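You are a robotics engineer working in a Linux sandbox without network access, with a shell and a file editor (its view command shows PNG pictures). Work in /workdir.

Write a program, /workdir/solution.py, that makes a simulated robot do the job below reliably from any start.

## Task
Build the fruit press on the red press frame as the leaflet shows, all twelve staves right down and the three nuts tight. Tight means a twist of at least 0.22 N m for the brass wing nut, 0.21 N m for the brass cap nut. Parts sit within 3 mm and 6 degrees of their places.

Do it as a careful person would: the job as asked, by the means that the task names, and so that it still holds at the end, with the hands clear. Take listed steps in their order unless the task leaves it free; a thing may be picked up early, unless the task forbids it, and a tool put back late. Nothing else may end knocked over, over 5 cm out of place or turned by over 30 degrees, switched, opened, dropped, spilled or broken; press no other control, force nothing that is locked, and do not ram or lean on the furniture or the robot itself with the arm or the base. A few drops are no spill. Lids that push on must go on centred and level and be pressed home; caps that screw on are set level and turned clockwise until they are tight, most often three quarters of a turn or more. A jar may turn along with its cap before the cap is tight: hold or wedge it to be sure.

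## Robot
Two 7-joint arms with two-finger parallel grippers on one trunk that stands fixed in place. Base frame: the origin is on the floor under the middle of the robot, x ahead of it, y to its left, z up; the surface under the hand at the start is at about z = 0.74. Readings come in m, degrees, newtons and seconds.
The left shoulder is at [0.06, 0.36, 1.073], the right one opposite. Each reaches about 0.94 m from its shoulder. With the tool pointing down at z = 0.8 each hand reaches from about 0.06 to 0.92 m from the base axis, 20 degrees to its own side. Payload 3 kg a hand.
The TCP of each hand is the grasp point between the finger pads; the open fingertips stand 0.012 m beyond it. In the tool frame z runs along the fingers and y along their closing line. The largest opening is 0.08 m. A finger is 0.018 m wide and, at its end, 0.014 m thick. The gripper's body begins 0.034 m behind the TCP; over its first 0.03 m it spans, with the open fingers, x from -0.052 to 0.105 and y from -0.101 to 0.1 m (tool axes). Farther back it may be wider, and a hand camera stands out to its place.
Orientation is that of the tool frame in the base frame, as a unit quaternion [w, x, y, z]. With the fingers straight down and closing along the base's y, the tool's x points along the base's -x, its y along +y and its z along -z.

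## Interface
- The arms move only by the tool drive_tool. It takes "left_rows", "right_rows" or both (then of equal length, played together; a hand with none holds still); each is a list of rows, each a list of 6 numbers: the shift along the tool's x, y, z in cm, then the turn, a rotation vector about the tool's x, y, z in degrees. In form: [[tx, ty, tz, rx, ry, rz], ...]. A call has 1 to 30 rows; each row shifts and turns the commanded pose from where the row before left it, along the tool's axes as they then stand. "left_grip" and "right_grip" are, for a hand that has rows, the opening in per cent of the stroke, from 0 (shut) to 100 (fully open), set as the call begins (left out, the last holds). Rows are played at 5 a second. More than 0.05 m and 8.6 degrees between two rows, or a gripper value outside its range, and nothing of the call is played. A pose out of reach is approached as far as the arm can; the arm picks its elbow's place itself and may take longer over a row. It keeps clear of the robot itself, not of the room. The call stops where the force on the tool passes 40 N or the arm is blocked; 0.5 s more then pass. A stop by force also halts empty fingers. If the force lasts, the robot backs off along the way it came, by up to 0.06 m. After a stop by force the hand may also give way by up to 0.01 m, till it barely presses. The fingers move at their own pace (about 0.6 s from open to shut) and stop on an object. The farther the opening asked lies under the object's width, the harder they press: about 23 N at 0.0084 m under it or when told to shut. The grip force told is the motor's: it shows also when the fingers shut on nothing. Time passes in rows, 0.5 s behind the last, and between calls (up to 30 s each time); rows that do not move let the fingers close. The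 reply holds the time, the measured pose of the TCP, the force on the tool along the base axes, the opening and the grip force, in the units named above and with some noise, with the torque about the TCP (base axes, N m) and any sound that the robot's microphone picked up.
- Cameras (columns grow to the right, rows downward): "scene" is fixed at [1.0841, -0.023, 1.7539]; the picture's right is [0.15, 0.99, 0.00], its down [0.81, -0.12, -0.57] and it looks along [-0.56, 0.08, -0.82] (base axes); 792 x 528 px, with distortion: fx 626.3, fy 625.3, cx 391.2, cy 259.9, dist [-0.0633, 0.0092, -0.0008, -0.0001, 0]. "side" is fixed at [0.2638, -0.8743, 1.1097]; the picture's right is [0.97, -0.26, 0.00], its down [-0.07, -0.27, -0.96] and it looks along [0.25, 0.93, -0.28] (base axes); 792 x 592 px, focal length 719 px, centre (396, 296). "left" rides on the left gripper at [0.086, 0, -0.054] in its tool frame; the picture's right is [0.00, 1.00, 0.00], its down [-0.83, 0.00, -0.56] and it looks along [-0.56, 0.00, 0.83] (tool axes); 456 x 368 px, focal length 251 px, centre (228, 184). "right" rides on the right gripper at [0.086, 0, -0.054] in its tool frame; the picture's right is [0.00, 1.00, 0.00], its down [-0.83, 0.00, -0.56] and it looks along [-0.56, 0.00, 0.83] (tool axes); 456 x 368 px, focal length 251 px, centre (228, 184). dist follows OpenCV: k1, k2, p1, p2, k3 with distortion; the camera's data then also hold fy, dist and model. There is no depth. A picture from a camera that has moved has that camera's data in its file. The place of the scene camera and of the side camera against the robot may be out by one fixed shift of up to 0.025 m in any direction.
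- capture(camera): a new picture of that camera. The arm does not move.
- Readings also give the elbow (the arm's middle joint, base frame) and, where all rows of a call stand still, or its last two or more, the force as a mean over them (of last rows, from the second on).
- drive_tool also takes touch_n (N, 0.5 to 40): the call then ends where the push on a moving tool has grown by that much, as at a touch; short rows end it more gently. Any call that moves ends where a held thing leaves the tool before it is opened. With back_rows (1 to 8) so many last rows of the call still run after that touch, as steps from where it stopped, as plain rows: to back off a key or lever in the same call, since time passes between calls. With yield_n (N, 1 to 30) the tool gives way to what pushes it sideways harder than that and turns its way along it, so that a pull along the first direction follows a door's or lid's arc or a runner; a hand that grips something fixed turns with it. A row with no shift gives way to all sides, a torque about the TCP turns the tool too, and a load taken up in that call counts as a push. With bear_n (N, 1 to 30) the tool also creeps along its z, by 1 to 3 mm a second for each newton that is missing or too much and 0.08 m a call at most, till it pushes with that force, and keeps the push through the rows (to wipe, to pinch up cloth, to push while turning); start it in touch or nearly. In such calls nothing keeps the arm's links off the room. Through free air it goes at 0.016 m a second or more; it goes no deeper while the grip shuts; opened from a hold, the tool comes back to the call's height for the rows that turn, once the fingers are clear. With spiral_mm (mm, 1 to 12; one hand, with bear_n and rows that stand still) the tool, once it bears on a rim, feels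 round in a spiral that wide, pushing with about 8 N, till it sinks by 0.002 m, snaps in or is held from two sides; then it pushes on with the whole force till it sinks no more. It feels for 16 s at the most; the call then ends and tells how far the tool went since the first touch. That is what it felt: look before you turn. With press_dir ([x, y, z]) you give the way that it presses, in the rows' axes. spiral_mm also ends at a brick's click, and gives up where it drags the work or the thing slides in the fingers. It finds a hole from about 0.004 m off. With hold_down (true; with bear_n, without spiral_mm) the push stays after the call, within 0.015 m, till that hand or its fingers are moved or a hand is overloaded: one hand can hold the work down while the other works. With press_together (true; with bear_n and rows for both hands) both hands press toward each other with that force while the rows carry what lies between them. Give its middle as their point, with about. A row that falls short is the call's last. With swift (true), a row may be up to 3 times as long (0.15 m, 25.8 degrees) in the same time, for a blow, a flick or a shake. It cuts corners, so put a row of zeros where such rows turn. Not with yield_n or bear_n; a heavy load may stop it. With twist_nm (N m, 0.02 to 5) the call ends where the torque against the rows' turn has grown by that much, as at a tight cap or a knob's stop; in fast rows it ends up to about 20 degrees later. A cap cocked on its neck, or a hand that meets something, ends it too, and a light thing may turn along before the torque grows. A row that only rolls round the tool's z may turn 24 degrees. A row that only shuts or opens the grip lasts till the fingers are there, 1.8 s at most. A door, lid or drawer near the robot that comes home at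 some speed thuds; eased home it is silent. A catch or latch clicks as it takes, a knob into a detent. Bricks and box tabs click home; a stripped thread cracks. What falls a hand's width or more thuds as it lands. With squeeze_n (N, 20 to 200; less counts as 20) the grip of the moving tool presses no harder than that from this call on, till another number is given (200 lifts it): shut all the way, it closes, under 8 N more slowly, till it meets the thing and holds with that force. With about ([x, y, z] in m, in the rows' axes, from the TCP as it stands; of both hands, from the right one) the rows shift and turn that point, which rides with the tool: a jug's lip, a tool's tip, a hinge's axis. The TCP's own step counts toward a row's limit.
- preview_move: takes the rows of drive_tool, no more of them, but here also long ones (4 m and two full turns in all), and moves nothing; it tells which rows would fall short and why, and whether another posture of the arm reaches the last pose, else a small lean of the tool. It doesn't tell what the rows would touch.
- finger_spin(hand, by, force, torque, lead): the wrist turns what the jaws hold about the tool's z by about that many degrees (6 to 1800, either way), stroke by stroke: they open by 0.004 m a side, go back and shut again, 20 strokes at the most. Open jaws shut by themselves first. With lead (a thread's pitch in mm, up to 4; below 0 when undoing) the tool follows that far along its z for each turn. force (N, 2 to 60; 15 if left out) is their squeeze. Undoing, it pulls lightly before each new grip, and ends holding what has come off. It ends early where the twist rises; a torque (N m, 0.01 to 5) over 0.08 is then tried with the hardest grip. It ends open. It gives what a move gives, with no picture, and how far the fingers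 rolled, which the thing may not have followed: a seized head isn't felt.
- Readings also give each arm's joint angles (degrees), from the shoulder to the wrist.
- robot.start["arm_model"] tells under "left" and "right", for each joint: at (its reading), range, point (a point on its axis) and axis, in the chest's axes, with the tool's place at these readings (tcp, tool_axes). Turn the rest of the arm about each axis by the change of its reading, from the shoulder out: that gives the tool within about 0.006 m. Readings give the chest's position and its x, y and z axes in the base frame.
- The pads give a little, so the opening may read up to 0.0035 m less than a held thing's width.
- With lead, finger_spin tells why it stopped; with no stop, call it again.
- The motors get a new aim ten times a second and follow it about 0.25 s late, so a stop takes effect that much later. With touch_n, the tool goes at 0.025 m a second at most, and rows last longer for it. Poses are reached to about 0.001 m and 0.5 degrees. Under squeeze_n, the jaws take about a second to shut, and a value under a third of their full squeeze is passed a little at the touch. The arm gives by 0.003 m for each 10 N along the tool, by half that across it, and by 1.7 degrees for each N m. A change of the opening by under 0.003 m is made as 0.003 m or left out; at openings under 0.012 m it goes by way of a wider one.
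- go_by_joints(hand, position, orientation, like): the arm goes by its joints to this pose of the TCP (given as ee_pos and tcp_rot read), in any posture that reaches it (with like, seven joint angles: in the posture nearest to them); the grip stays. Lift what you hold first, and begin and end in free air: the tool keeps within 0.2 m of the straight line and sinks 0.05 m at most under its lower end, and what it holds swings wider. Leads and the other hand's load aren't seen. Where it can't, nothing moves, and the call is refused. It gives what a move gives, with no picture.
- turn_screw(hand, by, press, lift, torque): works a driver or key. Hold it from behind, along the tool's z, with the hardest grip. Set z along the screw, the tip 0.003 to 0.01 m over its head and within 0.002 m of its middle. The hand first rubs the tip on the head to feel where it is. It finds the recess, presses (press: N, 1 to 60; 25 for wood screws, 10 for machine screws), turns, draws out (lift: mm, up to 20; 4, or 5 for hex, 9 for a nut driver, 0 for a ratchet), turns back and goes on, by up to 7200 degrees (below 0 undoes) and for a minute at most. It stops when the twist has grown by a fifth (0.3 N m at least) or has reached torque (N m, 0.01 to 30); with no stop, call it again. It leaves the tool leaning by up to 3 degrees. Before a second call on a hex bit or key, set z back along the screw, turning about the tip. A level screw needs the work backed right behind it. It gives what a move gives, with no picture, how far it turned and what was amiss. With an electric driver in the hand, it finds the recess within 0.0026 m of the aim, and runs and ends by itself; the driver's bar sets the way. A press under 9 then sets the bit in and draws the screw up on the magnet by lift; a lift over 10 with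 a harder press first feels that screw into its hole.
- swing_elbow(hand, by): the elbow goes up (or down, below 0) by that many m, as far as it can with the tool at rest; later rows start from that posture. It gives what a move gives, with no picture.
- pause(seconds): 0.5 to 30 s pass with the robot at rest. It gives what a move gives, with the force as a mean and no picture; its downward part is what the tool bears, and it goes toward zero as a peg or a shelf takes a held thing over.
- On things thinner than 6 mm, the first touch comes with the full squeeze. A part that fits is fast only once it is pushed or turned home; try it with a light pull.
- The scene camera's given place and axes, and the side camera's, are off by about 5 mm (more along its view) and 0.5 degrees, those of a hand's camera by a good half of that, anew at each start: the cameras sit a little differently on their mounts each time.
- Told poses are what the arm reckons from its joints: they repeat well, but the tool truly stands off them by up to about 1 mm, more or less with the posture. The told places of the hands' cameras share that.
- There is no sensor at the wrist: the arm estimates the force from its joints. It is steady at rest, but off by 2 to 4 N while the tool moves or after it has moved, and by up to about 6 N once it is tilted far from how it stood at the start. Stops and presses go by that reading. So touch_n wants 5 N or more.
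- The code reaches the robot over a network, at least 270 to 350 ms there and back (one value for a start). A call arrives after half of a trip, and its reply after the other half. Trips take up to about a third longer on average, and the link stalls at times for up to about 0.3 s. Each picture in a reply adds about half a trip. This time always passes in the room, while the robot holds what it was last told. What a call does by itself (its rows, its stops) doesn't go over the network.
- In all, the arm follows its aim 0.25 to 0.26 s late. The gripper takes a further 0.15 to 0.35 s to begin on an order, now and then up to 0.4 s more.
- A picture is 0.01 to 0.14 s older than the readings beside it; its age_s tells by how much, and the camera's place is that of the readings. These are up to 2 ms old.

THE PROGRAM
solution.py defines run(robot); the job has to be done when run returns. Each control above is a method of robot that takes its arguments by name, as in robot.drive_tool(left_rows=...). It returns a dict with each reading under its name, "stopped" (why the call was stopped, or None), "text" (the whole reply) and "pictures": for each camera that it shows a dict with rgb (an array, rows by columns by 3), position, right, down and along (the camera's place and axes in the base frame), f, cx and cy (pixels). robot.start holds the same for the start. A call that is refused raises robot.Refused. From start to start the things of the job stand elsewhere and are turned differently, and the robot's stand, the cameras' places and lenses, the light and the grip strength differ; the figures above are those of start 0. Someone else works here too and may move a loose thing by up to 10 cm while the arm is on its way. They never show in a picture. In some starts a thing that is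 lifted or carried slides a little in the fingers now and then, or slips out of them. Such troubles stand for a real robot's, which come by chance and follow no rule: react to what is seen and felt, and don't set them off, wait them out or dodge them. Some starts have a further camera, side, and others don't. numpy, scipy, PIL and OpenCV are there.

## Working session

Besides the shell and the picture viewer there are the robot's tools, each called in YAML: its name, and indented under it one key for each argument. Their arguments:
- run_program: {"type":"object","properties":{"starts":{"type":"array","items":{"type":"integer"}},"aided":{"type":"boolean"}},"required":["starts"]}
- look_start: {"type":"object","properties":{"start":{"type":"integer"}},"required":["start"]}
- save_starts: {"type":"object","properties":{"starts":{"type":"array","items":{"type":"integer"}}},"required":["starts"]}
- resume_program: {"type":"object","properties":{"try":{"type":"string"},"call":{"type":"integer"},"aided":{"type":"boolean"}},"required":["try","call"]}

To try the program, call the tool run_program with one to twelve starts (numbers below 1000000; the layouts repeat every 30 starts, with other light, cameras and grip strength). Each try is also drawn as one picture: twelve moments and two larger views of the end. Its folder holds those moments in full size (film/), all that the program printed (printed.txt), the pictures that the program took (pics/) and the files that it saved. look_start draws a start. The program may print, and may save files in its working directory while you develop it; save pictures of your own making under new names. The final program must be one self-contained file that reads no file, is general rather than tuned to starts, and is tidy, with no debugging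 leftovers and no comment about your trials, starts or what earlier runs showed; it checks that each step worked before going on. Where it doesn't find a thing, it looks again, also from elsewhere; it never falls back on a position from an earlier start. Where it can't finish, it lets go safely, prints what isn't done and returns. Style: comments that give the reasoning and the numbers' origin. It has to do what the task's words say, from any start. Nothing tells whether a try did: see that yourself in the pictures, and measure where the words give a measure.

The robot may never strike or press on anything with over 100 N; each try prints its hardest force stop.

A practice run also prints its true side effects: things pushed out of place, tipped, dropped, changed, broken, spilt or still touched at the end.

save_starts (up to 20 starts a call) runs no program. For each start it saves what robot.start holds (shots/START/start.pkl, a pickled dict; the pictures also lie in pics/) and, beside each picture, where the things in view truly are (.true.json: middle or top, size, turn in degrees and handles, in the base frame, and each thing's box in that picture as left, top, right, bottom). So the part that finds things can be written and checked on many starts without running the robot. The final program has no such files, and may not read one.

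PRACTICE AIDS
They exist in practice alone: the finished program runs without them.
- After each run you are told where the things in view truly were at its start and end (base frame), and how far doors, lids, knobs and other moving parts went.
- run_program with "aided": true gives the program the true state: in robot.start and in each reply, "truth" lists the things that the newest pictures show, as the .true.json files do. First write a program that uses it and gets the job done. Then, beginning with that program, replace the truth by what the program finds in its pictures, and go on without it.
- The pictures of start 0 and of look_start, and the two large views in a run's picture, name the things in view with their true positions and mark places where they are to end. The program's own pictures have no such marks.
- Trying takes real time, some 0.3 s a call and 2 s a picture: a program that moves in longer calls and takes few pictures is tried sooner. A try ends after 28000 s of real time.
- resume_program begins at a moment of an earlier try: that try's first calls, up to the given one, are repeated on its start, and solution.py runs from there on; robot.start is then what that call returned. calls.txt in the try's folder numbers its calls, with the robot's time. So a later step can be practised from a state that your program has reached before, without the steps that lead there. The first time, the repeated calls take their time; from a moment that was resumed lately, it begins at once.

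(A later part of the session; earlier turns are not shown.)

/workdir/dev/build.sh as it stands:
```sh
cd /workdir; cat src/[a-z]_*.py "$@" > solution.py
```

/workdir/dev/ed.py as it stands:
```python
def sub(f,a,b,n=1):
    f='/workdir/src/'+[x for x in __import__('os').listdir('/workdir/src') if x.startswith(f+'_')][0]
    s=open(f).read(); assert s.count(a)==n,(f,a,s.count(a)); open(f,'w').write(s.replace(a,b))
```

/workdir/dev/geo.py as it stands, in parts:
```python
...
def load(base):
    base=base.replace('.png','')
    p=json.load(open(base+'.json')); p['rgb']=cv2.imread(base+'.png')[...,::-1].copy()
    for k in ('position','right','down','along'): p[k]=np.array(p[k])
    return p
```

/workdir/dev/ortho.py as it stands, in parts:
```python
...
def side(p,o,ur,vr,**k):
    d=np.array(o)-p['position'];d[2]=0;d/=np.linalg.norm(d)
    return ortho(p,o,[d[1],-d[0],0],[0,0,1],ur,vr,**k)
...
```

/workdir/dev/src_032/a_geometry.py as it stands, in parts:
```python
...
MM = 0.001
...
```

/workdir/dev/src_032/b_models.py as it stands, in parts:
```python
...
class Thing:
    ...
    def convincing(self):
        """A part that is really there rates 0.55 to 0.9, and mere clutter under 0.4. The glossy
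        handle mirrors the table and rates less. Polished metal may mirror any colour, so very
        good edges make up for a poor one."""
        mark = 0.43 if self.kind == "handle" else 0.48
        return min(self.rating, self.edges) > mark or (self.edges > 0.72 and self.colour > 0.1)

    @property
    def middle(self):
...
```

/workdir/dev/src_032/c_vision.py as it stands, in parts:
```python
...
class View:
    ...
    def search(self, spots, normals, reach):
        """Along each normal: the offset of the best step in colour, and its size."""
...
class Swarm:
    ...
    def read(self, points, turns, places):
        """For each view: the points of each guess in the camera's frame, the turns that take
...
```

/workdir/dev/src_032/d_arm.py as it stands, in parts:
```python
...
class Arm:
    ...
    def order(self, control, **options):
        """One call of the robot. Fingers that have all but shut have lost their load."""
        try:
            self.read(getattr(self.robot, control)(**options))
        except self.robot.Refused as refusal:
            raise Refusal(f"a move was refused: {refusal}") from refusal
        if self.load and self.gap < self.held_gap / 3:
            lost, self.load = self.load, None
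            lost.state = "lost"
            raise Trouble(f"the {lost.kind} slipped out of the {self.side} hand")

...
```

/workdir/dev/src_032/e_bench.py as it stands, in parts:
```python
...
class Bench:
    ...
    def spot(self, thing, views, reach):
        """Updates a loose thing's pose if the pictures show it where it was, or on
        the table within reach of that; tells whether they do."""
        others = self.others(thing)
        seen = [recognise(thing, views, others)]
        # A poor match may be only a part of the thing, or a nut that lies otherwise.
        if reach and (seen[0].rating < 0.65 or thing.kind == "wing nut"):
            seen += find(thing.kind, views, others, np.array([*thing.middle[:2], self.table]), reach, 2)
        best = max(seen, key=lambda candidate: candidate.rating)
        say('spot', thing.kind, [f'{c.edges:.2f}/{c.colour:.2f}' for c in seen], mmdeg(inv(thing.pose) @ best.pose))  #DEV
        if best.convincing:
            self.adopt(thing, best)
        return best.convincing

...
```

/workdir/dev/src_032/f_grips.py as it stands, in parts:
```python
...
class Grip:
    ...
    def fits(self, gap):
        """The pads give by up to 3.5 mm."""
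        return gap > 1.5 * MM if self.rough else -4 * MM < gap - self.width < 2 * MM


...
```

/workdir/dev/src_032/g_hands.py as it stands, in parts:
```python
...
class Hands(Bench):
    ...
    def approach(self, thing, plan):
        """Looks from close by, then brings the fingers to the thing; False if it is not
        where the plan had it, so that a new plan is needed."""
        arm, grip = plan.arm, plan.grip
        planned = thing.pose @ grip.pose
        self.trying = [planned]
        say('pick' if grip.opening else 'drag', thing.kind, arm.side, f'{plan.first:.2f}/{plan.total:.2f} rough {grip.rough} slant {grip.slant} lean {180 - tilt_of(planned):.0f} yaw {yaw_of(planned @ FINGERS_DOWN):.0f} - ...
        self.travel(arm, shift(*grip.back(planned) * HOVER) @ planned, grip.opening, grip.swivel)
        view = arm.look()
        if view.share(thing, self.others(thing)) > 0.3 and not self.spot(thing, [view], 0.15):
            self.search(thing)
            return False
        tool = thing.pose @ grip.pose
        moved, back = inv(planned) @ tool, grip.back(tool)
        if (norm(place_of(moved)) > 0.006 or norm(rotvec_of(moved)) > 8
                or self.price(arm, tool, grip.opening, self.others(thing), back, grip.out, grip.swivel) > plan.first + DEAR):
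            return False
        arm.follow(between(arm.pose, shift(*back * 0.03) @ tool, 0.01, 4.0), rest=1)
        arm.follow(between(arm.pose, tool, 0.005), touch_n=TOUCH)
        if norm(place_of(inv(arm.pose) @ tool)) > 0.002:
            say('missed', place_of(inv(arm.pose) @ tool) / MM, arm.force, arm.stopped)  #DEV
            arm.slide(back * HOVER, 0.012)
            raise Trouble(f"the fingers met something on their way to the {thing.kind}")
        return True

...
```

```bash
cd /workdir; python3 - <<'E'
exec(open('/workdir/dev/ed.py').read())
sub('b','''        """A part that is really there rates 0.55 to 0.9, and mere clutter under 0.4. The glossy
        handle mirrors the table and rates less. Polished metal may mirror any colour, so very
        good edges make up for a poor one."""
        mark = 0.43 if self.kind == "handle" else 0.48
        return min(self.rating, self.edges) > mark or (self.edges > 0.72 and self.colour > 0.1)
''','''        """A part that is really there rates 0.55 to 0.9, and mere clutter under 0.4. The glossy
        handle mirrors the table and rates less. Polished metal may mirror any colour, so very
        good edges make up for a poor one; a collar's flat top may show none of its own at all."""
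        mark = 0.43 if self.kind == "handle" else 0.48
        mirrors = self.edges > 0.56 if self.kind == "collar" else self.edges > 0.72 and self.colour > 0.1
        return min(self.rating, self.edges) > mark or mirrors
''')
sub('e','best = max(seen, key=lambda candidate: candidate.rating)','best = max(seen, key=lambda candidate: (candidate.convincing, candidate.rating))')
sub('g','''not self.spot(thing, [view], 0.15):
            self.search(thing)
''','''not self.spot(thing, [view], 0.15):
            self.missed += self.trying
            self.search(thing)
''')
sub('d','''        """One call of the robot. Fingers that have all but shut have lost their load."""''','''        """One call of the robot. A load is lost if the robot says so, or the fingers have all but shut."""''')
sub('d','if self.load and self.gap < self.held_gap / 3:','if self.load and (self.gap < self.held_gap / 3 or "left the tool" in (self.stopped or "")):')
sub('f','''        """The pads give by up to 3.5 mm."""
        return gap > 1.5 * MM if self.rough''','''        """The pads give by up to 3.5 mm, and a part that turns may show them a narrower side."""
        return gap > self.width / 3 if self.rough''')
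E
grep -n "left the tool" runs/026_start*/log.txt runs/029*/log.txt | grep -v "gap 0.0 " | cut -c1-200; python3 - <<'E'
import pickle,glob
f=sorted(glob.glob('/workdir/runs/032_start51/state*.pkl'))[-1]
d=pickle.load(open(f,'rb')); print(type(d['arms'][0][3]['stopped']))
E
```

```text
runs/029_start33/log.txt:494:494 1130.2 drive_tool {'right_rows': 20} [0.4824, -0.5339, 0.8121] gap 0.0151 F [-0.1, 0.6, 0.8] T [-0.13, -0.12, -0.03] stopped in row 18 (right hand): the held thing lef
<class 'NoneType'>
```

```bash
cd /workdir; awk -F'[][ ]' '$2>=480 && $2<=545' runs/029_start33/say.txt | grep -v spot | cut -c1-200; sed -n 492,497p runs/029_start33/log.txt | cut -c1-330; awk -F'[][ ]' '$2>=370 && $2<=410' runs/032_start51/say.txt | grep -v spot| cut -c1-200
```

```text
[481 1100s] hold wing nut [-0. 0.9 -0.7 -0.1 -0.1 0.1] match 0.84 0.84 gap 0.0349
[481 1100s] landing 0.8 tilt 90 lean 0
[483 1106s] set down [ 0.2 -0.4 -0.5] [0. 0.3 1.5] None
[486 1110s] pick wing nut right 0.24/0.40 rough False slant False lean 48 yaw 5 -> 135 tilt 90 -> 22 
[492 1124s] grasp [-0.6 0.3 0.7] gap 0.0396 of 0.0412 [-0.7 0.1 0.7] 31.5
[494 1130s] TROUBLE the right hand was stopped on its way: stopped in row 18 (right hand): the held thing left the tool; the commanded pose is now the measured one
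[517 1176s] guess wing nut [ -90.6 -422.4 7.8] tilt 90 0.69/0.61
[527 1209s] close 5 [ -90.4 -421.9 8. ] tilt 91 0.77/0.82
[527 1209s] pick wing nut right 0.40/0.57 rough False slant False lean 49 yaw -15 -> 135 tilt 91 -> 22 
[532 1229s] grasp [-0.5 -0.2 0.6] gap 0.0396 of 0.0412 [-0.5 0.4 -0.1] 31.9
[536 1238s] hold wing nut [-0.6 -0.1 0.3 -0.6 0.4 -0.3] match 0.75 0.75 gap 0.0396
[536 1238s] landing 0.17 tilt 22 lean 20
[538 1244s] set down [-1.4 -0.6 -1.5] [ 1.3 -0.7 -0.6] None
[541 1248s] pick wing nut right 0.06/1.19 rough False slant False lean 0 yaw 69 -> 60 tilt 0 -> 0 
492 1124.4 drive_tool {'right_grip': 0.0, 'right_rows': 5} [0.4848, -0.5285, 0.7559] gap 0.0396 F [-0.7, 0.1, 0.7] T [0.04, -0.44, 0.09] None | []
493 1125.8 drive_tool {'right_rows': 3} [0.4848, -0.5284, 0.7862] gap 0.0396 F [0.1, -0.1, -2.1] T [-0.12, -0.12, 0.07] None | []
494 1130.2 drive_tool {'right_rows': 20} [0.4824, -0.5339, 0.8121] gap 0.0151 F [-0.1, 0.6, 0.8] T [-0.13, -0.12, -0.03] stopped in row 18 (right hand): the held thing left the tool; the commanded pose is now the measured one | []
495 1135.1 drive_tool {'right_rows': 20} [0.4843, -0.5287, 0.8067] gap 0.0 F [-0.5, -0.3, -0.6] T [-0.07, -0.29, 0.06] None | []
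496 1137.2 drive_tool {'right_grip': 15.0, 'right_rows': 5} [0.4844, -0.5288, 0.8067] gap 0.0119 F [-0.5, -0.3, -0.6] T [-0.05, -0.28, 0.04] None | []
497 1139.2 drive_tool {'right_rows': 6} [0.4844, -0.5285, 0.8563] gap 0.0119 F [-0.9, -0.1, 0.0] T [-0.05, -0.47, 0.09] None | []
[371 877s] hold collar [-0.9 -0. 0.5 -0.1 0.2 -0. ] match 0.78 0.78 gap 0.0228
[371 877s] aim [0.1 0.4 0.1] [0.1 0.4 0.4] 0.72 47
[373 884s] lowered [-0.2 -0.5 -0.1 -0.2 -0.2 0.1] [-1.1 -0.7 1.6] tool changed by as much as was as
[376 888s] inspect collar [ 0. -0. -0. -0. -0. 0.1] e0.80 c0.31
[376 888s] pick wing nut left 1.47/1.71 rough True slant False lean 10 yaw -46 -> 0 tilt 90 -> 91  
[382 906s] grasp [-0.2 0.1 -0.1] gap 0.0346 of 0.0356 [0.5 1.2 1.9] 37.9
[384 910s] TROUBLE the left hand was stopped on its way: stopped in row 6 (left hand): the held thing left the tool; the commanded pose is now the measured one
[408 952s] guess wing nut [-82.8 41.9 9.8] tilt 81 0.78/0.70
```

```bash
cd /workdir; sh dev/build.sh dev/harness.py; python3 -m py_compile solution.py && rm -rf dev/src_033 && cp -r src dev/src_033; OMP_NUM_THREADS=1 timeout 500 python3 dev/dry.py 2 2>&1 | tail -5; df -h /workdir | tail -1
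```

```text
2 cpu 48 sim 790 picks 25 collar|1.00/1.15|10|R collar|0.97/1.04|10|R wing|1.39/1.68|0|R
/dev/vda        252G  7.2G   74G   9% /
```

run_program:
  starts: [60,61,62,63,65,66,67,68,69,70,71,72]

```text
start 60: the program ran to its end; ended at 2273 s after 1022 calls; force stops 0; side effects: none; picture: runs/033_start60/film.png
truly, at the start (base frame, m): black hoop cage middle [0.641, 0.451, 0.784], turned 46.0 degrees; beech stave middle [0.41, 0.215, 0.804], turned -90.0 degrees; beech stave middle [0.456, 0.215, 0.804], turned -90.0 degrees; beech stave middle [0.502, 0.215, 0.804], turned -90.0 degrees; beech stave middle [0.548, 0.215, 0.804], turned -90.0 degrees; beech stave middle [0.594, 0.215, 0.804], turned -90.0 degrees; beech stave middle [0.64, 0.215, 0.804], turned -90.0 degrees; beech stave middle [0.41, -0.215, 0.804], turned -90.0 degrees; beech stave middle [0.456, -0.215, 0.804], turned -90.0 degrees; beech stave middle [0.502, -0.215, 0.804], turned -90.0 degrees; beech stave middle [0.548, -0.215, 0.804], turned -90.0 degrees; beech stave middle [0.594, -0.215, 0.804], turned -90.0 degrees; beech stave middle [0.64, -0.215, 0.804], turned -90.0 degrees; press head middle [0.459, -0.33, 0.812], turned -2.0 degrees; steel collar middle [0.402, 0.109, 0.744], turned -15.0 degrees; steel collar middle [0.697, -0.048, 0.744], turned 172.0 degrees
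truly, at the end (base frame, m): black hoop cage middle [0.55, 0.0, 0.829], turned -90.0 degrees; beech stave middle [0.486, 0.017, 0.845], turned -105.0 degrees; beech stave middle [0.503, 0.047, 0.845], turned -135.0 degrees; beech stave middle [0.532, 0.064, 0.845], turned -165.0 degrees; beech stave middle [0.566, 0.064, 0.845], turned -15.0 degrees; beech stave middle [0.596, 0.047, 0.845], turned 135.0 degrees; beech stave middle [0.613, 0.017, 0.845], turned -75.0 degrees; beech stave middle [0.486, -0.017, 0.845], turned -75.0 degrees; beech stave middle [0.503, -0.046, 0.845], turned -45.0 degrees; beech stave middle [0.532, -0.063, 0.845], turned -14.0 degrees; beech stave middle [0.566, -0.063, 0.845], turned -165.0 degrees; beech stave middle [0.596, -0.046, 0.845], turned 45.0 degrees; beech stave middle [0.614, -0.016, 0.845], turned -105.0 degrees; press head middle [0.551, 0.0, 0.954], turned -90.0 degrees; steel collar middle [0.55, 0.124, 0.944], turned -23.0 degrees; steel collar middle [0.55, -0.125, 0.944], turned 124.0 degrees
Trouble: the stave slipped out of the left hand.
Trouble: the stave slipped out of the left hand.
Trouble: the wing nut slipped out of the right hand.
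Trouble: the cap nut slipped out of the right hand.
The press is built.

start 61: the program ran to its end; ended at 1622 s after 731 calls; force stops 0; side effects: none; picture: runs/033_start61/film.png
truly, at the start (base frame, m): black hoop cage middle [0.769, 0.252, 0.784], turned -31.0 degrees; beech stave middle [0.51, 0.065, 0.804], turned -90.0 degrees; beech stave middle [0.556, 0.065, 0.804], turned -90.0 degrees; beech stave middle [0.602, 0.065, 0.804], turned -90.0 degrees; beech stave middle [0.648, 0.065, 0.804], turned -90.0 degrees; beech stave middle [0.694, 0.065, 0.804], turned -90.0 degrees; beech stave middle [0.74, 0.065, 0.804], turned -90.0 degrees; beech stave middle [0.51, -0.365, 0.804], turned -90.0 degrees; beech stave middle [0.556, -0.365, 0.804], turned -90.0 degrees; beech stave middle [0.602, -0.365, 0.804], turned -90.0 degrees; beech stave middle [0.648, -0.365, 0.804], turned -90.0 degrees; beech stave middle [0.694, -0.365, 0.804], turned -90.0 degrees; beech stave middle [0.74, -0.365, 0.804], turned -90.0 degrees; press head middle [0.653, -0.466, 0.812], turned 0.0 degrees; steel collar middle [0.518, -0.263, 0.744], turned 160.0 degrees; steel collar middle [0.441, -0.369, 0.744], turned -84.0 degrees
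truly, at the end (base frame, m): black hoop cage middle [0.649, -0.151, 0.829], turned -90.0 degrees; beech stave middle [0.586, -0.133, 0.845], turned -105.0 degrees; beech stave middle [0.667, -0.087, 0.845], turned -15.0 degrees; beech stave middle [0.696, -0.104, 0.845], turned -45.0 degrees; beech stave middle [0.714, -0.133, 0.845], turned -75.0 degrees; beech stave middle [0.603, -0.103, 0.845], turned 45.0 degrees; beech stave middle [0.633, -0.086, 0.845], turned -165.0 degrees; beech stave middle [0.586, -0.167, 0.845], turned -75.0 degrees; beech stave middle [0.603, -0.197, 0.845], turned 135.0 degrees; beech stave middle [0.632, -0.214, 0.845], turned 165.0 degrees; beech stave middle [0.667, -0.214, 0.845], turned -165.0 degrees; beech stave middle [0.696, -0.197, 0.845], turned -135.0 degrees; beech stave middle [0.713, -0.167, 0.845], turned -105.0 degrees; press head middle [0.65, -0.151, 0.954], turned -90.0 degrees; steel collar middle [0.65, -0.026, 0.944], turned -170.0 degrees; steel collar middle [0.651, -0.275, 0.944], turned -38.0 degrees
Trouble: the handle slipped out of the left hand.
The press is built.

start 62: the program ran to its end; ended at 2127 s after 955 calls; force stops 0; side effects: none; picture: runs/033_start62/film.png
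truly, at the start (base frame, m): black hoop cage middle [0.586, 0.357, 0.784], turned -11.0 degrees; beech stave middle [0.36, 0.165, 0.804], turned -90.0 degrees; beech stave middle [0.406, 0.165, 0.804], turned -90.0 degrees; beech stave middle [0.452, 0.165, 0.804], turned -90.0 degrees; beech stave middle [0.498, 0.165, 0.804], turned -90.0 degrees; beech stave middle [0.544, 0.165, 0.804], turned -90.0 degrees; beech stave middle [0.59, 0.165, 0.804], turned -90.0 degrees; beech stave middle [0.36, -0.265, 0.804], turned -90.0 degrees; beech stave middle [0.406, -0.265, 0.804], turned -90.0 degrees; beech stave middle [0.452, -0.265, 0.804], turned -90.0 degrees; beech stave middle [0.498, -0.265, 0.804], turned -90.0 degrees; beech stave middle [0.544, -0.265, 0.804], turned -90.0 degrees; beech stave middle [0.59, -0.265, 0.804], turned -90.0 degrees; press head middle [0.607, -0.501, 0.812], turned -86.0 degrees; steel collar middle [0.572, 0.109, 0.744], turned -179.0 degrees; steel collar middle [0.439, -0.185, 0.744], turned -82.0 degrees
truly, at the end (base frame, m): black hoop cage middle [0.5, -0.05, 0.829], turned -90.0 degrees; beech stave middle [0.436, -0.033, 0.845], turned -105.0 degrees; beech stave middle [0.454, -0.003, 0.845], turned -135.0 degrees; beech stave middle [0.483, 0.014, 0.845], turned -165.0 degrees; beech stave middle [0.517, 0.014, 0.845], turned -15.0 degrees; beech stave middle [0.547, -0.003, 0.845], turned 135.0 degrees; beech stave middle [0.564, -0.033, 0.845], turned -75.0 degrees; beech stave middle [0.437, -0.067, 0.845], turned -75.0 degrees; beech stave middle [0.454, -0.096, 0.845], turned -45.0 degrees; beech stave middle [0.483, -0.114, 0.845], turned -15.0 degrees; beech stave middle [0.517, -0.114, 0.845], turned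 -165.0 degrees; beech stave middle [0.547, -0.097, 0.845], turned 45.0 degrees; beech stave middle [0.563, -0.067, 0.845], turned -105.0 degrees; press head middle [0.5, -0.051, 0.954], turned -90.0 degrees; steel collar middle [0.5, 0.075, 0.944], turned -134.0 degrees; steel collar middle [0.5, -0.175, 0.944], turned -36.0 degrees
Trouble: the fingers met something on their way to the collar.
Trouble: the fingers met something on their way to the collar.
Trouble: the fingers met something on their way to the collar.
Trouble: the fingers met something on their way to the collar.
Trouble: the fingers met something on their way to the collar.
Trouble: the fingers met something on their way to the collar.
Trouble: the fingers met something on their way to the collar.
The press is built.

start 63: the program ran to its end; ended at 1738 s after 831 calls; force stops 0; side effects: none; picture: runs/033_start63/film.png
truly, at the start (base frame, m): black hoop cage middle [0.811, 0.248, 0.784], turned 170.0 degrees; beech stave middle [0.46, 0.115, 0.804], turned -90.0 degrees; beech stave middle [0.506, 0.115, 0.804], turned -90.0 degrees; beech stave middle [0.552, 0.115, 0.804], turned -90.0 degrees; beech stave middle [0.598, 0.115, 0.804], turned -90.0 degrees; beech stave middle [0.644, 0.115, 0.804], turned -90.0 degrees; beech stave middle [0.69, 0.115, 0.804], turned -90.0 degrees; beech stave middle [0.46, -0.315, 0.804], turned -90.0 degrees; beech stave middle [0.506, -0.315, 0.804], turned -90.0 degrees; beech stave middle [0.552, -0.315, 0.804], turned -90.0 degrees; beech stave middle [0.598, -0.315, 0.804], turned -90.0 degrees; beech stave middle [0.644, -0.315, 0.804], turned -90.0 degrees; beech stave middle [0.69, -0.315, 0.804], turned -90.0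 degrees; press head middle [0.754, -0.421, 0.812], turned -177.0 degrees; steel collar middle [0.531, 0.192, 0.744], turned -119.0 degrees; steel collar middle [0.409, -0.04, 0.744], turned -121.0 degrees
truly, at the end (base frame, m): black hoop cage middle [0.6, -0.1, 0.829], turned -90.0 degrees; beech stave middle [0.536, -0.083, 0.845], turned -105.0 degrees; beech stave middle [0.554, -0.053, 0.845], turned 45.0 degrees; beech stave middle [0.583, -0.036, 0.845], turned -165.0 degrees; beech stave middle [0.664, -0.083, 0.845], turned -75.0 degrees; beech stave middle [0.617, -0.036, 0.845], turned -15.0 degrees; beech stave middle [0.647, -0.053, 0.845], turned 135.0 degrees; beech stave middle [0.537, -0.117, 0.845], turned -75.0 degrees; beech stave middle [0.554, -0.147, 0.845], turned 135.0 degrees; beech stave middle [0.583, -0.164, 0.845], turned 165.0 degrees; beech stave middle [0.617, -0.164, 0.845], turned -165.0 degrees; beech stave middle [0.646, -0.147, 0.845], turned -135.0 degrees; beech stave middle [0.663, -0.117, 0.845], turned -105.0 degrees; press head middle [0.6, -0.101, 0.954], turned 90.0 degrees; steel collar middle [0.601, 0.024, 0.944], turned -153.0 degrees; steel collar middle [0.6, -0.224, 0.944], turned -46.0 degrees
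Trouble: the head could not be gripped.
The press is built.

start 65: the program ran to its end; ended at 9511 s after 3690 calls; force stops 3, the hardest at 92 N; side effects: none; picture: runs/033_start65/film.png
truly, at the start (base frame, m): black hoop cage middle [0.725, 0.327, 0.784], turned 40.0 degrees; beech stave middle [0.41, 0.165, 0.804], turned -90.0 degrees; beech stave middle [0.456, 0.165, 0.804], turned -90.0 degrees; beech stave middle [0.502, 0.165, 0.804], turned -90.0 degrees; beech stave middle [0.548, 0.165, 0.804], turned -90.0 degrees; beech stave middle [0.594, 0.165, 0.804], turned -90.0 degrees; beech stave middle [0.64, 0.165, 0.804], turned -90.0 degrees; beech stave middle [0.41, -0.265, 0.804], turned -90.0 degrees; beech stave middle [0.456, -0.265, 0.804], turned -90.0 degrees; beech stave middle [0.502, -0.265, 0.804], turned -90.0 degrees; beech stave middle [0.548, -0.265, 0.804], turned -90.0 degrees; beech stave middle [0.594, -0.265, 0.804], turned -90.0 degrees; beech stave middle [0.64, -0.265, 0.804], turned -90.0 degrees; press head middle [0.665, -0.459, 0.812], turned 82.0 degrees; steel collar middle [0.434, 0.099, 0.744], turned -22.0 degrees; steel collar middle [0.394, -0.193, 0.744], turned -78.0 degrees
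truly, at the end (base frame, m): black hoop cage middle [0.55, -0.05, 0.829], turned -90.0 degrees; beech stave middle [0.486, -0.033, 0.845], turned -105.0 degrees; beech stave middle [0.503, -0.003, 0.845], turned 45.0 degrees; beech stave middle [0.533, 0.014, 0.845], turned -165.0 degrees; beech stave middle [0.567, 0.014, 0.845], turned -15.0 degrees; beech stave middle [0.597, -0.003, 0.845], turned 135.0 degrees; beech stave middle [0.614, -0.033, 0.845], turned -75.0 degrees; beech stave middle [0.486, -0.067, 0.845], turned -75.0 degrees; beech stave middle [0.503, -0.096, 0.845], turned -45.0 degrees; beech stave middle [0.532, -0.113, 0.845], turned 165.0 degrees; beech stave middle [0.567, -0.114, 0.845], turned -165.0 degrees; beech stave middle [0.596, -0.097, 0.845], turned 45.0 degrees; beech stave middle [0.613, -0.068, 0.845], turned -105.0 degrees; press head middle [0.55, -0.05, 0.954], turned 90.0 degrees; steel collar middle [0.55, 0.074, 0.944], turned -52.0 degrees; steel collar middle [0.55, -0.175, 0.944], turned -66.0 degrees
Trouble: the wing nut slipped out of the left hand.
Trouble: the wing nut slipped out of the right hand.
Trouble: the wing nut slipped out of the right hand.
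Trouble: the wing nut slipped out of the right hand.
Trouble: the wing nut slipped out of the right hand.
Trouble: the wing nut slipped out of the right hand.
Trouble: the wing nut slipped out of the right hand.
Trouble: the wing nut slipped out of the right hand.
Trouble: the wing nut slipped out of the right hand.
Trouble: the wing nut slipped out of the right hand.
Trouble: the wing nut slipped out of the right hand.
Trouble: the wing nut slipped out of the right hand.
Trouble: the wing nut slipped out of the right hand.
Trouble: the wing nut slipped out of the right hand.
Trouble: the wing nut slipped out of the right hand.
Trouble: the wing nut slipped out of the right hand.
Not done: handle, cap nut, wing nut

start 66: the program ran to its end; ended at 2184 s after 950 calls; force stops 0; side effects: none; picture: runs/033_start66/film.png
truly, at the start (base frame, m): black hoop cage middle [0.722, 0.28, 0.784], turned -49.0 degrees; beech stave middle [0.41, 0.115, 0.804], turned -90.0 degrees; beech stave middle [0.456, 0.115, 0.804], turned -90.0 degrees; beech stave middle [0.502, 0.115, 0.804], turned -90.0 degrees; beech stave middle [0.548, 0.115, 0.804], turned -90.0 degrees; beech stave middle [0.594, 0.115, 0.804], turned -90.0 degrees; beech stave middle [0.64, 0.115, 0.804], turned -90.0 degrees; beech stave middle [0.41, -0.315, 0.804], turned -90.0 degrees; beech stave middle [0.456, -0.315, 0.804], turned -90.0 degrees; beech stave middle [0.502, -0.315, 0.804], turned -90.0 degrees; beech stave middle [0.548, -0.315, 0.804], turned -90.0 degrees; beech stave middle [0.594, -0.315, 0.804], turned -90.0 degrees; beech stave middle [0.64, -0.315, 0.804], turned -90.0 degrees; press head middle [0.493, -0.416, 0.812], turned 2.0 degrees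; steel collar middle [0.521, 0.159, 0.744], turned 91.0 degrees; steel collar middle [0.657, -0.225, 0.744], turned 36.0 degrees
truly, at the end (base frame, m): black hoop cage middle [0.55, -0.101, 0.829], turned -90.0 degrees; beech stave middle [0.486, -0.083, 0.845], turned -105.0 degrees; beech stave middle [0.503, -0.054, 0.845], turned 45.0 degrees; beech stave middle [0.533, -0.036, 0.845], turned -165.0 degrees; beech stave middle [0.567, -0.037, 0.845], turned -15.0 degrees; beech stave middle [0.597, -0.054, 0.845], turned -45.0 degrees; beech stave middle [0.614, -0.083, 0.845], turned -75.0 degrees; beech stave middle [0.486, -0.117, 0.845], turned -75.0 degrees; beech stave middle [0.503, -0.147, 0.845], turned 135.0 degrees; beech stave middle [0.533, -0.164, 0.845], turned 165.0 degrees; beech stave middle [0.567, -0.164, 0.845], turned -165.0 degrees; beech stave middle [0.596, -0.147, 0.845], turned -135.0 degrees; beech stave middle [0.614, -0.117, 0.845], turned -105.0 degrees; press head middle [0.549, -0.1, 0.954], turned -90.0 degrees; steel collar middle [0.551, 0.025, 0.944], turned 91.0 degrees; steel collar middle [0.55, -0.226, 0.944], turned -11.0 degrees
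Trouble: the stave slipped out of the left hand.
Trouble: the stave slipped out of the left hand.
Trouble: the stave slipped out of the right hand.
Trouble: the collar slipped out of the right hand.
The press is built.

start 67: the program ran to its end; ended at 1589 s after 724 calls; force stops 0; side effects: none; picture: runs/033_start67/film.png
truly, at the start (base frame, m): black hoop cage middle [0.631, 0.408, 0.784], turned -2.0 degrees; beech stave middle [0.41, 0.165, 0.804], turned -90.0 degrees; beech stave middle [0.456, 0.165, 0.804], turned -90.0 degrees; beech stave middle [0.502, 0.165, 0.804], turned -90.0 degrees; beech stave middle [0.548, 0.165, 0.804], turned -90.0 degrees; beech stave middle [0.594, 0.165, 0.804], turned -90.0 degrees; beech stave middle [0.64, 0.165, 0.804], turned -90.0 degrees; beech stave middle [0.41, -0.265, 0.804], turned -90.0 degrees; beech stave middle [0.456, -0.265, 0.804], turned -90.0 degrees; beech stave middle [0.502, -0.265, 0.804], turned -90.0 degrees; beech stave middle [0.548, -0.265, 0.804], turned -90.0 degrees; beech stave middle [0.594, -0.265, 0.804], turned -90.0 degrees; beech stave middle [0.64, -0.265, 0.804], turned -90.0 degrees; press head middle [0.507, -0.377, 0.812], turned -3.0 degrees; steel collar middle [0.659, 0.074, 0.744], turned 24.0 degrees; steel collar middle [0.42, 0.101, 0.744], turned -13.0 degrees
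truly, at the end (base frame, m): black hoop cage middle [0.55, -0.05, 0.829], turned -90.0 degrees; beech stave middle [0.486, -0.033, 0.845], turned -105.0 degrees; beech stave middle [0.503, -0.004, 0.845], turned 45.0 degrees; beech stave middle [0.533, 0.014, 0.845], turned -165.0 degrees; beech stave middle [0.567, 0.013, 0.845], turned -15.0 degrees; beech stave middle [0.596, -0.003, 0.845], turned 135.0 degrees; beech stave middle [0.613, -0.033, 0.845], turned -75.0 degrees; beech stave middle [0.486, -0.067, 0.845], turned -75.0 degrees; beech stave middle [0.503, -0.097, 0.845], turned -45.0 degrees; beech stave middle [0.533, -0.114, 0.845], turned 165.0 degrees; beech stave middle [0.567, -0.114, 0.845], turned -165.0 degrees; beech stave middle [0.596, -0.097, 0.845], turned 45.0 degrees; beech stave middle [0.613, -0.067, 0.845], turned -105.0 degrees; press head middle [0.55, -0.05, 0.954], turned -90.0 degrees; steel collar middle [0.551, -0.175, 0.944], turned -69.0 degrees; steel collar middle [0.55, 0.075, 0.944], turned -21.0 degrees
The press is built.

start 68: the program ran to its end; ended at 1561 s after 694 calls; force stops 0; side effects: none; picture: runs/033_start68/film.png
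truly, at the start (base frame, m): black hoop cage middle [0.652, 0.408, 0.784], turned -135.0 degrees; beech stave middle [0.46, 0.215, 0.804], turned -90.0 degrees; beech stave middle [0.506, 0.215, 0.804], turned -90.0 degrees; beech stave middle [0.552, 0.215, 0.804], turned -90.0 degrees; beech stave middle [0.598, 0.215, 0.804], turned -90.0 degrees; beech stave middle [0.644, 0.215, 0.804], turned -90.0 degrees; beech stave middle [0.69, 0.215, 0.804], turned -90.0 degrees; beech stave middle [0.46, -0.215, 0.804], turned -90.0 degrees; beech stave middle [0.506, -0.215, 0.804], turned -90.0 degrees; beech stave middle [0.552, -0.215, 0.804], turned -90.0 degrees; beech stave middle [0.598, -0.215, 0.804], turned -90.0 degrees; beech stave middle [0.644, -0.215, 0.804], turned -90.0 degrees; beech stave middle [0.69, -0.215, 0.804], turned -90.0 degrees; press head middle [0.57, -0.324, 0.812], turned 0.0 degrees; steel collar middle [0.47, 0.12, 0.744], turned -25.0 degrees; steel collar middle [0.528, -0.116, 0.744], turned -5.0 degrees
truly, at the end (base frame, m): black hoop cage middle [0.6, 0.0, 0.829], turned 90.0 degrees; beech stave middle [0.536, 0.017, 0.845], turned -105.0 degrees; beech stave middle [0.553, 0.047, 0.845], turned 45.0 degrees; beech stave middle [0.583, 0.064, 0.845], turned 15.0 degrees; beech stave middle [0.617, 0.063, 0.845], turned -15.0 degrees; beech stave middle [0.646, 0.047, 0.845], turned 135.0 degrees; beech stave middle [0.663, 0.017, 0.845], turned -75.0 degrees; beech stave middle [0.536, -0.016, 0.845], turned -75.0 degrees; beech stave middle [0.553, -0.046, 0.845], turned 135.0 degrees; beech stave middle [0.582, -0.063, 0.845], turned 165.0 degrees; beech stave middle [0.616, -0.064, 0.845], turned -165.0 degrees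; beech stave middle [0.646, -0.047, 0.845], turned 45.0 degrees; beech stave middle [0.664, -0.017, 0.845], turned -105.0 degrees; press head middle [0.6, 0.0, 0.954], turned -90.0 degrees; steel collar middle [0.6, 0.126, 0.944], turned -40.0 degrees; steel collar middle [0.6, -0.125, 0.944], turned 100.0 degrees
The press is built.

start 69: the program ran to its end; ended at 2825 s after 1253 calls; force stops 0; side effects: none; picture: runs/033_start69/film.png
truly, at the start (base frame, m): black hoop cage middle [0.652, 0.323, 0.784], turned -96.0 degrees; beech stave middle [0.41, 0.065, 0.804], turned -90.0 degrees; beech stave middle [0.456, 0.065, 0.804], turned -90.0 degrees; beech stave middle [0.502, 0.065, 0.804], turned -90.0 degrees; beech stave middle [0.548, 0.065, 0.804], turned -90.0 degrees; beech stave middle [0.594, 0.065, 0.804], turned -90.0 degrees; beech stave middle [0.64, 0.065, 0.804], turned -90.0 degrees; beech stave middle [0.41, -0.365, 0.804], turned -90.0 degrees; beech stave middle [0.456, -0.365, 0.804], turned -90.0 degrees; beech stave middle [0.502, -0.365, 0.804], turned -90.0 degrees; beech stave middle [0.548, -0.365, 0.804], turned -90.0 degrees; beech stave middle [0.594, -0.365, 0.804], turned -90.0 degrees; beech stave middle [0.64, -0.365, 0.804], turned -90.0 degrees; press head middle [0.515, -0.477, 0.812], turned 3.0 degrees; steel collar middle [0.718, -0.019, 0.744], turned -124.0 degrees; steel collar middle [0.363, -0.107, 0.744], turned -180.0 degrees
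truly, at the end (base frame, m): black hoop cage middle [0.549, -0.15, 0.829], turned -90.0 degrees; beech stave middle [0.486, -0.133, 0.845], turned -105.0 degrees; beech stave middle [0.504, -0.103, 0.845], turned 45.0 degrees; beech stave middle [0.533, -0.086, 0.845], turned -165.0 degrees; beech stave middle [0.567, -0.086, 0.845], turned 165.0 degrees; beech stave middle [0.596, -0.103, 0.845], turned 135.0 degrees; beech stave middle [0.613, -0.133, 0.845], turned -75.0 degrees; beech stave middle [0.486, -0.167, 0.845], turned -75.0 degrees; beech stave middle [0.503, -0.197, 0.845], turned 135.0 degrees; beech stave middle [0.532, -0.214, 0.845], turned -15.0 degrees; beech stave middle [0.567, -0.214, 0.845], turned -165.0 degrees; beech stave middle [0.596, -0.197, 0.845], turned -135.0 degrees; beech stave middle [0.613, -0.167, 0.845], turned -105.0 degrees; press head middle [0.549, -0.15, 0.954], turned -90.0 degrees; steel collar middle [0.551, -0.025, 0.944], turned 86.0 degrees; steel collar middle [0.549, -0.275, 0.944], turned -114.0 degrees
Trouble: the stave slipped out of the left hand.
Trouble: the stave slipped out of the left hand.
Trouble: the fingers met something on their way to the collar.
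Trouble: the fingers met something on their way to the collar.
Trouble: the fingers met something on their way to the collar.
Trouble: the fingers met something on their way to the collar.
Trouble: the fingers met something on their way to the collar.
Trouble: the fingers met something on their way to the collar.
Trouble: the fingers met something on their way to the collar.
Trouble: the fingers met something on their way to the collar.
Trouble: the fingers met something on their way to the collar.
Trouble: the fingers met something on their way to the collar.
Trouble: the left hand was stopped on its way: stopped in row 5 (left hand): the arm was blocked; the commanded pose is now the measured one.
Trouble: the fingers met something on their way to the collar.
The press is built.

start 70: the program ran to its end; ended at 2035 s after 934 calls; force stops 0; side effects: none; picture: runs/033_start70/film.png
truly, at the start (base frame, m): black hoop cage middle [0.544, 0.38, 0.784], turned 71.0 degrees; beech stave middle [0.36, 0.215, 0.804], turned -90.0 degrees; beech stave middle [0.406, 0.215, 0.804], turned -90.0 degrees; beech stave middle [0.452, 0.215, 0.804], turned -90.0 degrees; beech stave middle [0.498, 0.215, 0.804], turned -90.0 degrees; beech stave middle [0.544, 0.215, 0.804], turned -90.0 degrees; beech stave middle [0.59, 0.215, 0.804], turned -90.0 degrees; beech stave middle [0.36, -0.215, 0.804], turned -90.0 degrees; beech stave middle [0.406, -0.215, 0.804], turned -90.0 degrees; beech stave middle [0.452, -0.215, 0.804], turned -90.0 degrees; beech stave middle [0.498, -0.215, 0.804], turned -90.0 degrees; beech stave middle [0.544, -0.215, 0.804], turned -90.0 degrees; beech stave middle [0.59, -0.215, 0.804], turned -90.0 degrees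; press head middle [0.409, -0.314, 0.812], turned -3.0 degrees; steel collar middle [0.352, 0.077, 0.744], turned 64.0 degrees; steel collar middle [0.29, 0.236, 0.744], turned -179.0 degrees
truly, at the end (base frame, m): 
Trouble: the stave slipped out of the right hand.
Trouble: the head could not be gripped.
Trouble: the wing nut slipped out of the right hand.
The press is built.

start 71: the program ran to its end; ended at 2469 s after 977 calls; force stops 0; side effects: winepress collar on the floor; picture: runs/033_start71/film.png
truly, at the start (base frame, m): black hoop cage middle [0.674, 0.397, 0.784], turned 11.0 degrees; beech stave middle [0.41, 0.215, 0.804], turned -90.0 degrees; beech stave middle [0.456, 0.215, 0.804], turned -90.0 degrees; beech stave middle [0.502, 0.215, 0.804], turned -90.0 degrees; beech stave middle [0.548, 0.215, 0.804], turned -90.0 degrees; beech stave middle [0.594, 0.215, 0.804], turned -90.0 degrees; beech stave middle [0.64, 0.215, 0.804], turned -90.0 degrees; beech stave middle [0.41, -0.215, 0.804], turned -90.0 degrees; beech stave middle [0.456, -0.215, 0.804], turned -90.0 degrees; beech stave middle [0.502, -0.215, 0.804], turned -90.0 degrees; beech stave middle [0.548, -0.215, 0.804], turned -90.0 degrees; beech stave middle [0.594, -0.215, 0.804], turned -90.0 degrees; beech stave middle [0.64, -0.215, 0.804], turned -90.0 degrees; press head middle [0.473, -0.317, 0.812], turned -3.0 degrees; steel collar middle [0.365, -0.058, 0.744], turned 51.0 degrees; steel collar middle [0.428, -0.117, 0.744], turned -39.0 degrees
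truly, at the end (base frame, m): black hoop cage middle [0.551, 0.0, 0.829], turned -90.0 degrees; beech stave middle [0.486, 0.017, 0.845], turned -105.0 degrees; beech stave middle [0.503, 0.046, 0.845], turned -135.0 degrees; beech stave middle [0.533, 0.064, 0.845], turned -165.0 degrees; beech stave middle [0.567, 0.063, 0.845], turned -15.0 degrees; beech stave middle [0.597, 0.047, 0.845], turned 135.0 degrees; beech stave middle [0.614, 0.017, 0.845], turned -75.0 degrees; beech stave middle [0.487, -0.018, 0.845], turned -75.0 degrees; beech stave middle [0.504, -0.047, 0.845], turned 135.0 degrees; beech stave middle [0.534, -0.064, 0.845], turned -15.0 degrees; beech stave middle [0.568, -0.064, 0.845], turned -165.0 degrees; beech stave middle [0.597, -0.046, 0.845], turned 45.0 degrees; beech stave middle [0.615, -0.017, 0.845], turned -105.0 degrees; press head middle [0.55, 0.0, 0.954], turned -90.0 degrees; steel collar middle [0.55, 0.125, 0.944], turned 95.0 degrees; steel collar middle [0.161, -0.806, 0.011], turned 54.0 degrees
Trouble: the stave slipped out of the left hand.
Trouble: the stave slipped out of the right hand.
Trouble: the collar slipped out of the right hand.
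Trouble: no hand can take the collar to its seat.
Trouble: no hand can take the collar to its seat.
Trouble: no hand can take the collar to its seat.
Trouble: no hand can take the collar to its seat.
Not done: handle, cap nut, wing nut, wing nut, collar

start 72: the program ran to its end; ended at 2154 s after 995 calls; force stops 0; side effects: none; picture: runs/033_start72/film.png
truly, at the start (base frame, m): black hoop cage middle [0.555, 0.409, 0.784], turned 42.0 degrees; beech stave middle [0.31, 0.215, 0.804], turned -90.0 degrees; beech stave middle [0.356, 0.215, 0.804], turned -90.0 degrees; beech stave middle [0.402, 0.215, 0.804], turned -90.0 degrees; beech stave middle [0.448, 0.215, 0.804], turned -90.0 degrees; beech stave middle [0.494, 0.215, 0.804], turned -90.0 degrees; beech stave middle [0.54, 0.215, 0.804], turned -90.0 degrees; beech stave middle [0.31, -0.215, 0.804], turned -90.0 degrees; beech stave middle [0.356, -0.215, 0.804], turned -90.0 degrees; beech stave middle [0.402, -0.215, 0.804], turned -90.0 degrees; beech stave middle [0.448, -0.215, 0.804], turned -90.0 degrees; beech stave middle [0.494, -0.215, 0.804], turned -90.0 degrees; beech stave middle [0.54, -0.215, 0.804], turned -90.0 degrees; press head middle [0.383, -0.315, 0.812], turned -2.0 degrees; steel collar middle [0.302, 0.15, 0.744], turned -145.0 degrees; steel collar middle [0.581, -0.063, 0.744], turned -178.0 degrees
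truly, at the end (base frame, m): black hoop cage middle [0.449, -0.001, 0.829], turned -90.0 degrees; beech stave middle [0.385, 0.017, 0.845], turned -105.0 degrees; beech stave middle [0.403, 0.046, 0.845], turned -135.0 degrees; beech stave middle [0.432, 0.063, 0.845], turned -165.0 degrees; beech stave middle [0.466, 0.063, 0.845], turned -15.0 degrees; beech stave middle [0.496, 0.046, 0.845], turned 135.0 degrees; beech stave middle [0.513, 0.017, 0.845], turned -75.0 degrees; beech stave middle [0.385, -0.018, 0.845], turned -75.0 degrees; beech stave middle [0.403, -0.047, 0.845], turned -45.0 degrees; beech stave middle [0.432, -0.064, 0.845], turned -15.0 degrees; beech stave middle [0.466, -0.064, 0.845], turned -165.0 degrees; beech stave middle [0.496, -0.048, 0.845], turned 45.0 degrees; beech stave middle [0.513, -0.018, 0.845], turned -105.0 degrees; press head middle [0.45, -0.001, 0.954], turned 90.0 degrees; steel collar middle [0.45, 0.124, 0.944], turned -159.0 degrees; steel collar middle [0.45, -0.126, 0.944], turned 156.0 degrees
Trouble: the wing nut slipped out of the left hand.
The press is built.
```

```bash
cd /workdir; grep -vE "\] (turn|survey|clear|spot|guess|close)" runs/033_start65/say.txt | awk -F'[][ ]' '$2>=300' | cut -c1-165 | sed 's/rough False //;s/slant False //' | head -70
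```

```text
[300 730s] pick wing nut left 0.26/0.42 lean 48 yaw -41 -> -135 tilt 90 -> 22  
[305 742s] grasp [ 0.5 0.4 -0.1] gap 0.0396 of 0.0412 [-2.1 0.8 -3.9] 29.0
[309 749s] hold wing nut [-1. 0.8 0.4 2.2 -1.3 1. ] match 0.75 0.75 gap 0.0396
[309 749s] landing 0.17 tilt 23 lean 18
[311 755s] set down [ 0.2 -0.5 -0.9] [-1.7 -0.9 -1. ] None
[314 759s] pick wing nut left 0.04/1.33 lean 0 yaw -65 -> -90 tilt 0 -> 0  
[320 773s] grasp [-0.2 -0.2 0.2] gap 0.0162 of 0.0170 [-0.9 -0.6 -1.2] 28.7
[329 793s] hold wing nut [-0.8 -0.1 0.4 0.9 -0.8 -0.4] match 0.76 0.76 gap 0.0162
[329 793s] aim [ 0.5 -0.1 0.1] [0.3 0.3 0.4] 0.67 35
[331 798s] lowered [-1.1 -0.3 0.1 -0.3 0.1 -0.2] [-0.5 -1.2 -0.3] tool changed by as much as was as
[333 808s] started wing nut turned 235 z 6.23 risen 0.10 [ 2.7 -1.3 -6.3] None
[334 809s] TROUBLE the wing nut slipped out of the left hand
[550 1370s] pick wing nut right 0.08/1.21 lean 0 yaw -4 -> 60 tilt 0 -> 0  
[555 1387s] grasp [-0.3 -0.4 0.3] gap 0.0162 of 0.0170 [ 0.6 -0.2 1.4] 28.8
[556 1388s] TROUBLE the wing nut slipped out of the right hand
[680 1701s] elbow 0.0 [-27.1 -38.5 -11.8 154.9 -8.3 63.2 -82.6] 0.042
[761 1913s] drag wing nut right 0.76/0.76 lean 20 yaw 90 -> 90 tilt 100 -> 100  [ -0. -140. 0.]
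[768 1938s] dragged [ 1.5 5. -32.8] [-0.7 10.2 9.7] None
[953 2418s] pick wing nut right 0.12/1.25 lean 1 yaw 174 -> 60 tilt 1 -> 0  
[958 2431s] grasp [-0.3 -0.2 -0.4] gap 0.0162 of 0.0170 [0.8 2. 1.4] 29.5
[959 2433s] TROUBLE the wing nut slipped out of the right hand
[1194 3047s] pick wing nut right 0.68/1.81 lean 1 yaw -1 -> 60 tilt 1 -> 0  
[1199 3064s] grasp [-0.1 0. 0.3] gap 0.0162 of 0.0170 [-1.1 0.4 1.9] 28.6
[1200 3065s] TROUBLE the wing nut slipped out of the right hand
[1416 3618s] pick wing nut right 0.73/1.86 lean 0 yaw 178 -> 60 tilt 0 -> 0  
[1421 3632s] grasp [-0.3 0.5 0.6] gap 0.0162 of 0.0170 [ 0.6 -2. 1.1] 29.0
[1422 3633s] TROUBLE the wing nut slipped out of the right hand
[1615 4126s] pick wing nut right 1.28/2.41 lean 1 yaw -1 -> 60 tilt 1 -> 0  
[1620 4146s] grasp [0.5 0.2 0.5] gap 0.0162 of 0.0170 [ 0.6 -0.7 2.3] 28.8
[1621 4148s] TROUBLE the wing nut slipped out of the right hand
[1820 4664s] pick wing nut right 1.33/2.46 lean 1 yaw 179 -> 60 tilt 1 -> 0  
[1825 4681s] grasp [ 0.2 -0.6 -0.1] gap 0.0162 of 0.0170 [-0.3 1.4 0. ] 29.9
[1826 4682s] TROUBLE the wing nut slipped out of the right hand
[2033 5238s] pick wing nut right 1.87/3.00 lean 0 yaw 3 -> 60 tilt 0 -> 0  
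[2038 5260s] grasp [0.3 0.2 0.1] gap 0.0162 of 0.0170 [1.2 0.7 0.7] 29.0
[2039 5262s] TROUBLE the wing nut slipped out of the right hand
[2044 5272s] elbow 0.0 [-13.1 -25.9 -15.6 132.3 -7.2 72.7 -25.4] 0.042
[2253 5822s] pick wing nut left 1.62/1.88 rough True lean 10 yaw -42 -> -45 tilt 90 -> 90  
[2260 5848s] grasp [-0.1 0.1 0.2] gap 0.0127 of 0.0131 [-2.2 0.3 -1.9] 28.8
[2264 5857s] hold wing nut [-11.7 -0.7 5.2 0.7 25.7 0.8] match 0.19 0.37 gap 0.0127
[2264 5857s] landing 0.81 tilt 91 lean 0
[2266 5863s] set down [ 0.3 0.1 -0.5] [-1.4 -0.3 -2. ] None
[2269 5867s] pick wing nut left 0.38/0.45 lean 20 yaw -66 -> -0 tilt 90 -> 22  
[2276 5882s] grasp [ 0.4 -0. 0.6] gap 0.0396 of 0.0412 [-2.3 -2.1 1. ] 28.9
[2280 5889s] hold wing nut [-3.4 -0.6 1. -3.7 18.3 1.1] match 0.48 0.59 gap 0.0396
[2280 5889s] landing 0.17 tilt 22 lean 30
[2282 5895s] set down [ 0.2 -0.2 0.1] [-1.4 1.3 -0.7] None
[2285 5899s] pick wing nut left 0.78/0.85 lean 20 yaw 7 -> -0 tilt 90 -> 22  
[2290 5912s] grasp [ 0.3 -0.1 0. ] gap 0.0398 of 0.0412 [ 0.4 0.9 -1.9] 30.1
[2293 5917s] hold wing nut [-0.2 0.2 0.1 1.6 1.2 -1.3] match 0.57 0.57 gap 0.0398
[2293 5917s] landing 0.18 tilt 23 lean 46
[2295 5923s] set down [-0.1 0.2 0.1] [-1.3 0.9 -3.5] None
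[2298 5927s] pick wing nut left 0.05/1.20 lean 0 yaw -69 -> -90 tilt 0 -> 0  
[2303 5939s] grasp [-0.7 0.6 0.4] gap 0.0162 of 0.0170 [-0.7 1.6 -0.8] 29.4
[2308 5950s] hold wing nut [-1. -0. 0.4 -0. -0.9 -0.4] match 0.78 0.78 gap 0.0162
[2308 5950s] aim [-0.1 -0.9 -0. ] [0.2 0.3 0.4] 0.9 35
[2310 5955s] lowered [ 0.2 -0.4 -0. -0.1 -0.1 0.1] [ 0.1 0.1 -3.9] tool changed by as much as was as
[2312 5964s] started wing nut turned 235 z 6.32 risen 0.00 [ 1.5 2.1 -1.5] tool changed by as much as was as
[2317 5971s] inspect wing nut [ 0.4 -1.2 0. 0. -0. 64.7] e0.64 c0.57
[2412 6155s] inspect wing nut [ 0.7 -0.6 -0.2 -0. -0. 123.6] e0.80 c0.51
[2412 6155s] pick wing nut right 2.08/3.21 lean 1 yaw -177 -> 60 tilt 1 -> 0  
[2418 6177s] grasp [ 0. -0.3 0.2] gap 0.0162 of 0.0170 [0. 1.5 1.9] 28.8
[2419 6179s] TROUBLE the wing nut slipped out of the right hand
[2609 6674s] pick wing nut right 1.73/1.85 rough True lean 0 yaw 93 -> 45 tilt 0 -> 0  
[2614 6693s] grasp [-0.2 -0.3 0.2] gap 0.0406 of 0.0416 [ 2.8 -1.4 0.9] 29.2
[2615 6695s] TROUBLE the wing nut slipped out of the right hand
[2817 7230s] pick wing nut right 1.75/1.87 rough True lean 0 yaw 23 -> 45 tilt 1 -> 0  
[2822 7251s] grasp [-0.1 -0.3 0.3] gap 0.0151 of 0.0171 [ 1.3 -0.9 0.9] 29.5
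[2823 7252s] TROUBLE the wing nut slipped out of the right hand
[2896 7436s] elbow 0.0 [-13.7 -25.8 -15.3 132.5 -6.7 72.4 -25.7] 0.04
```

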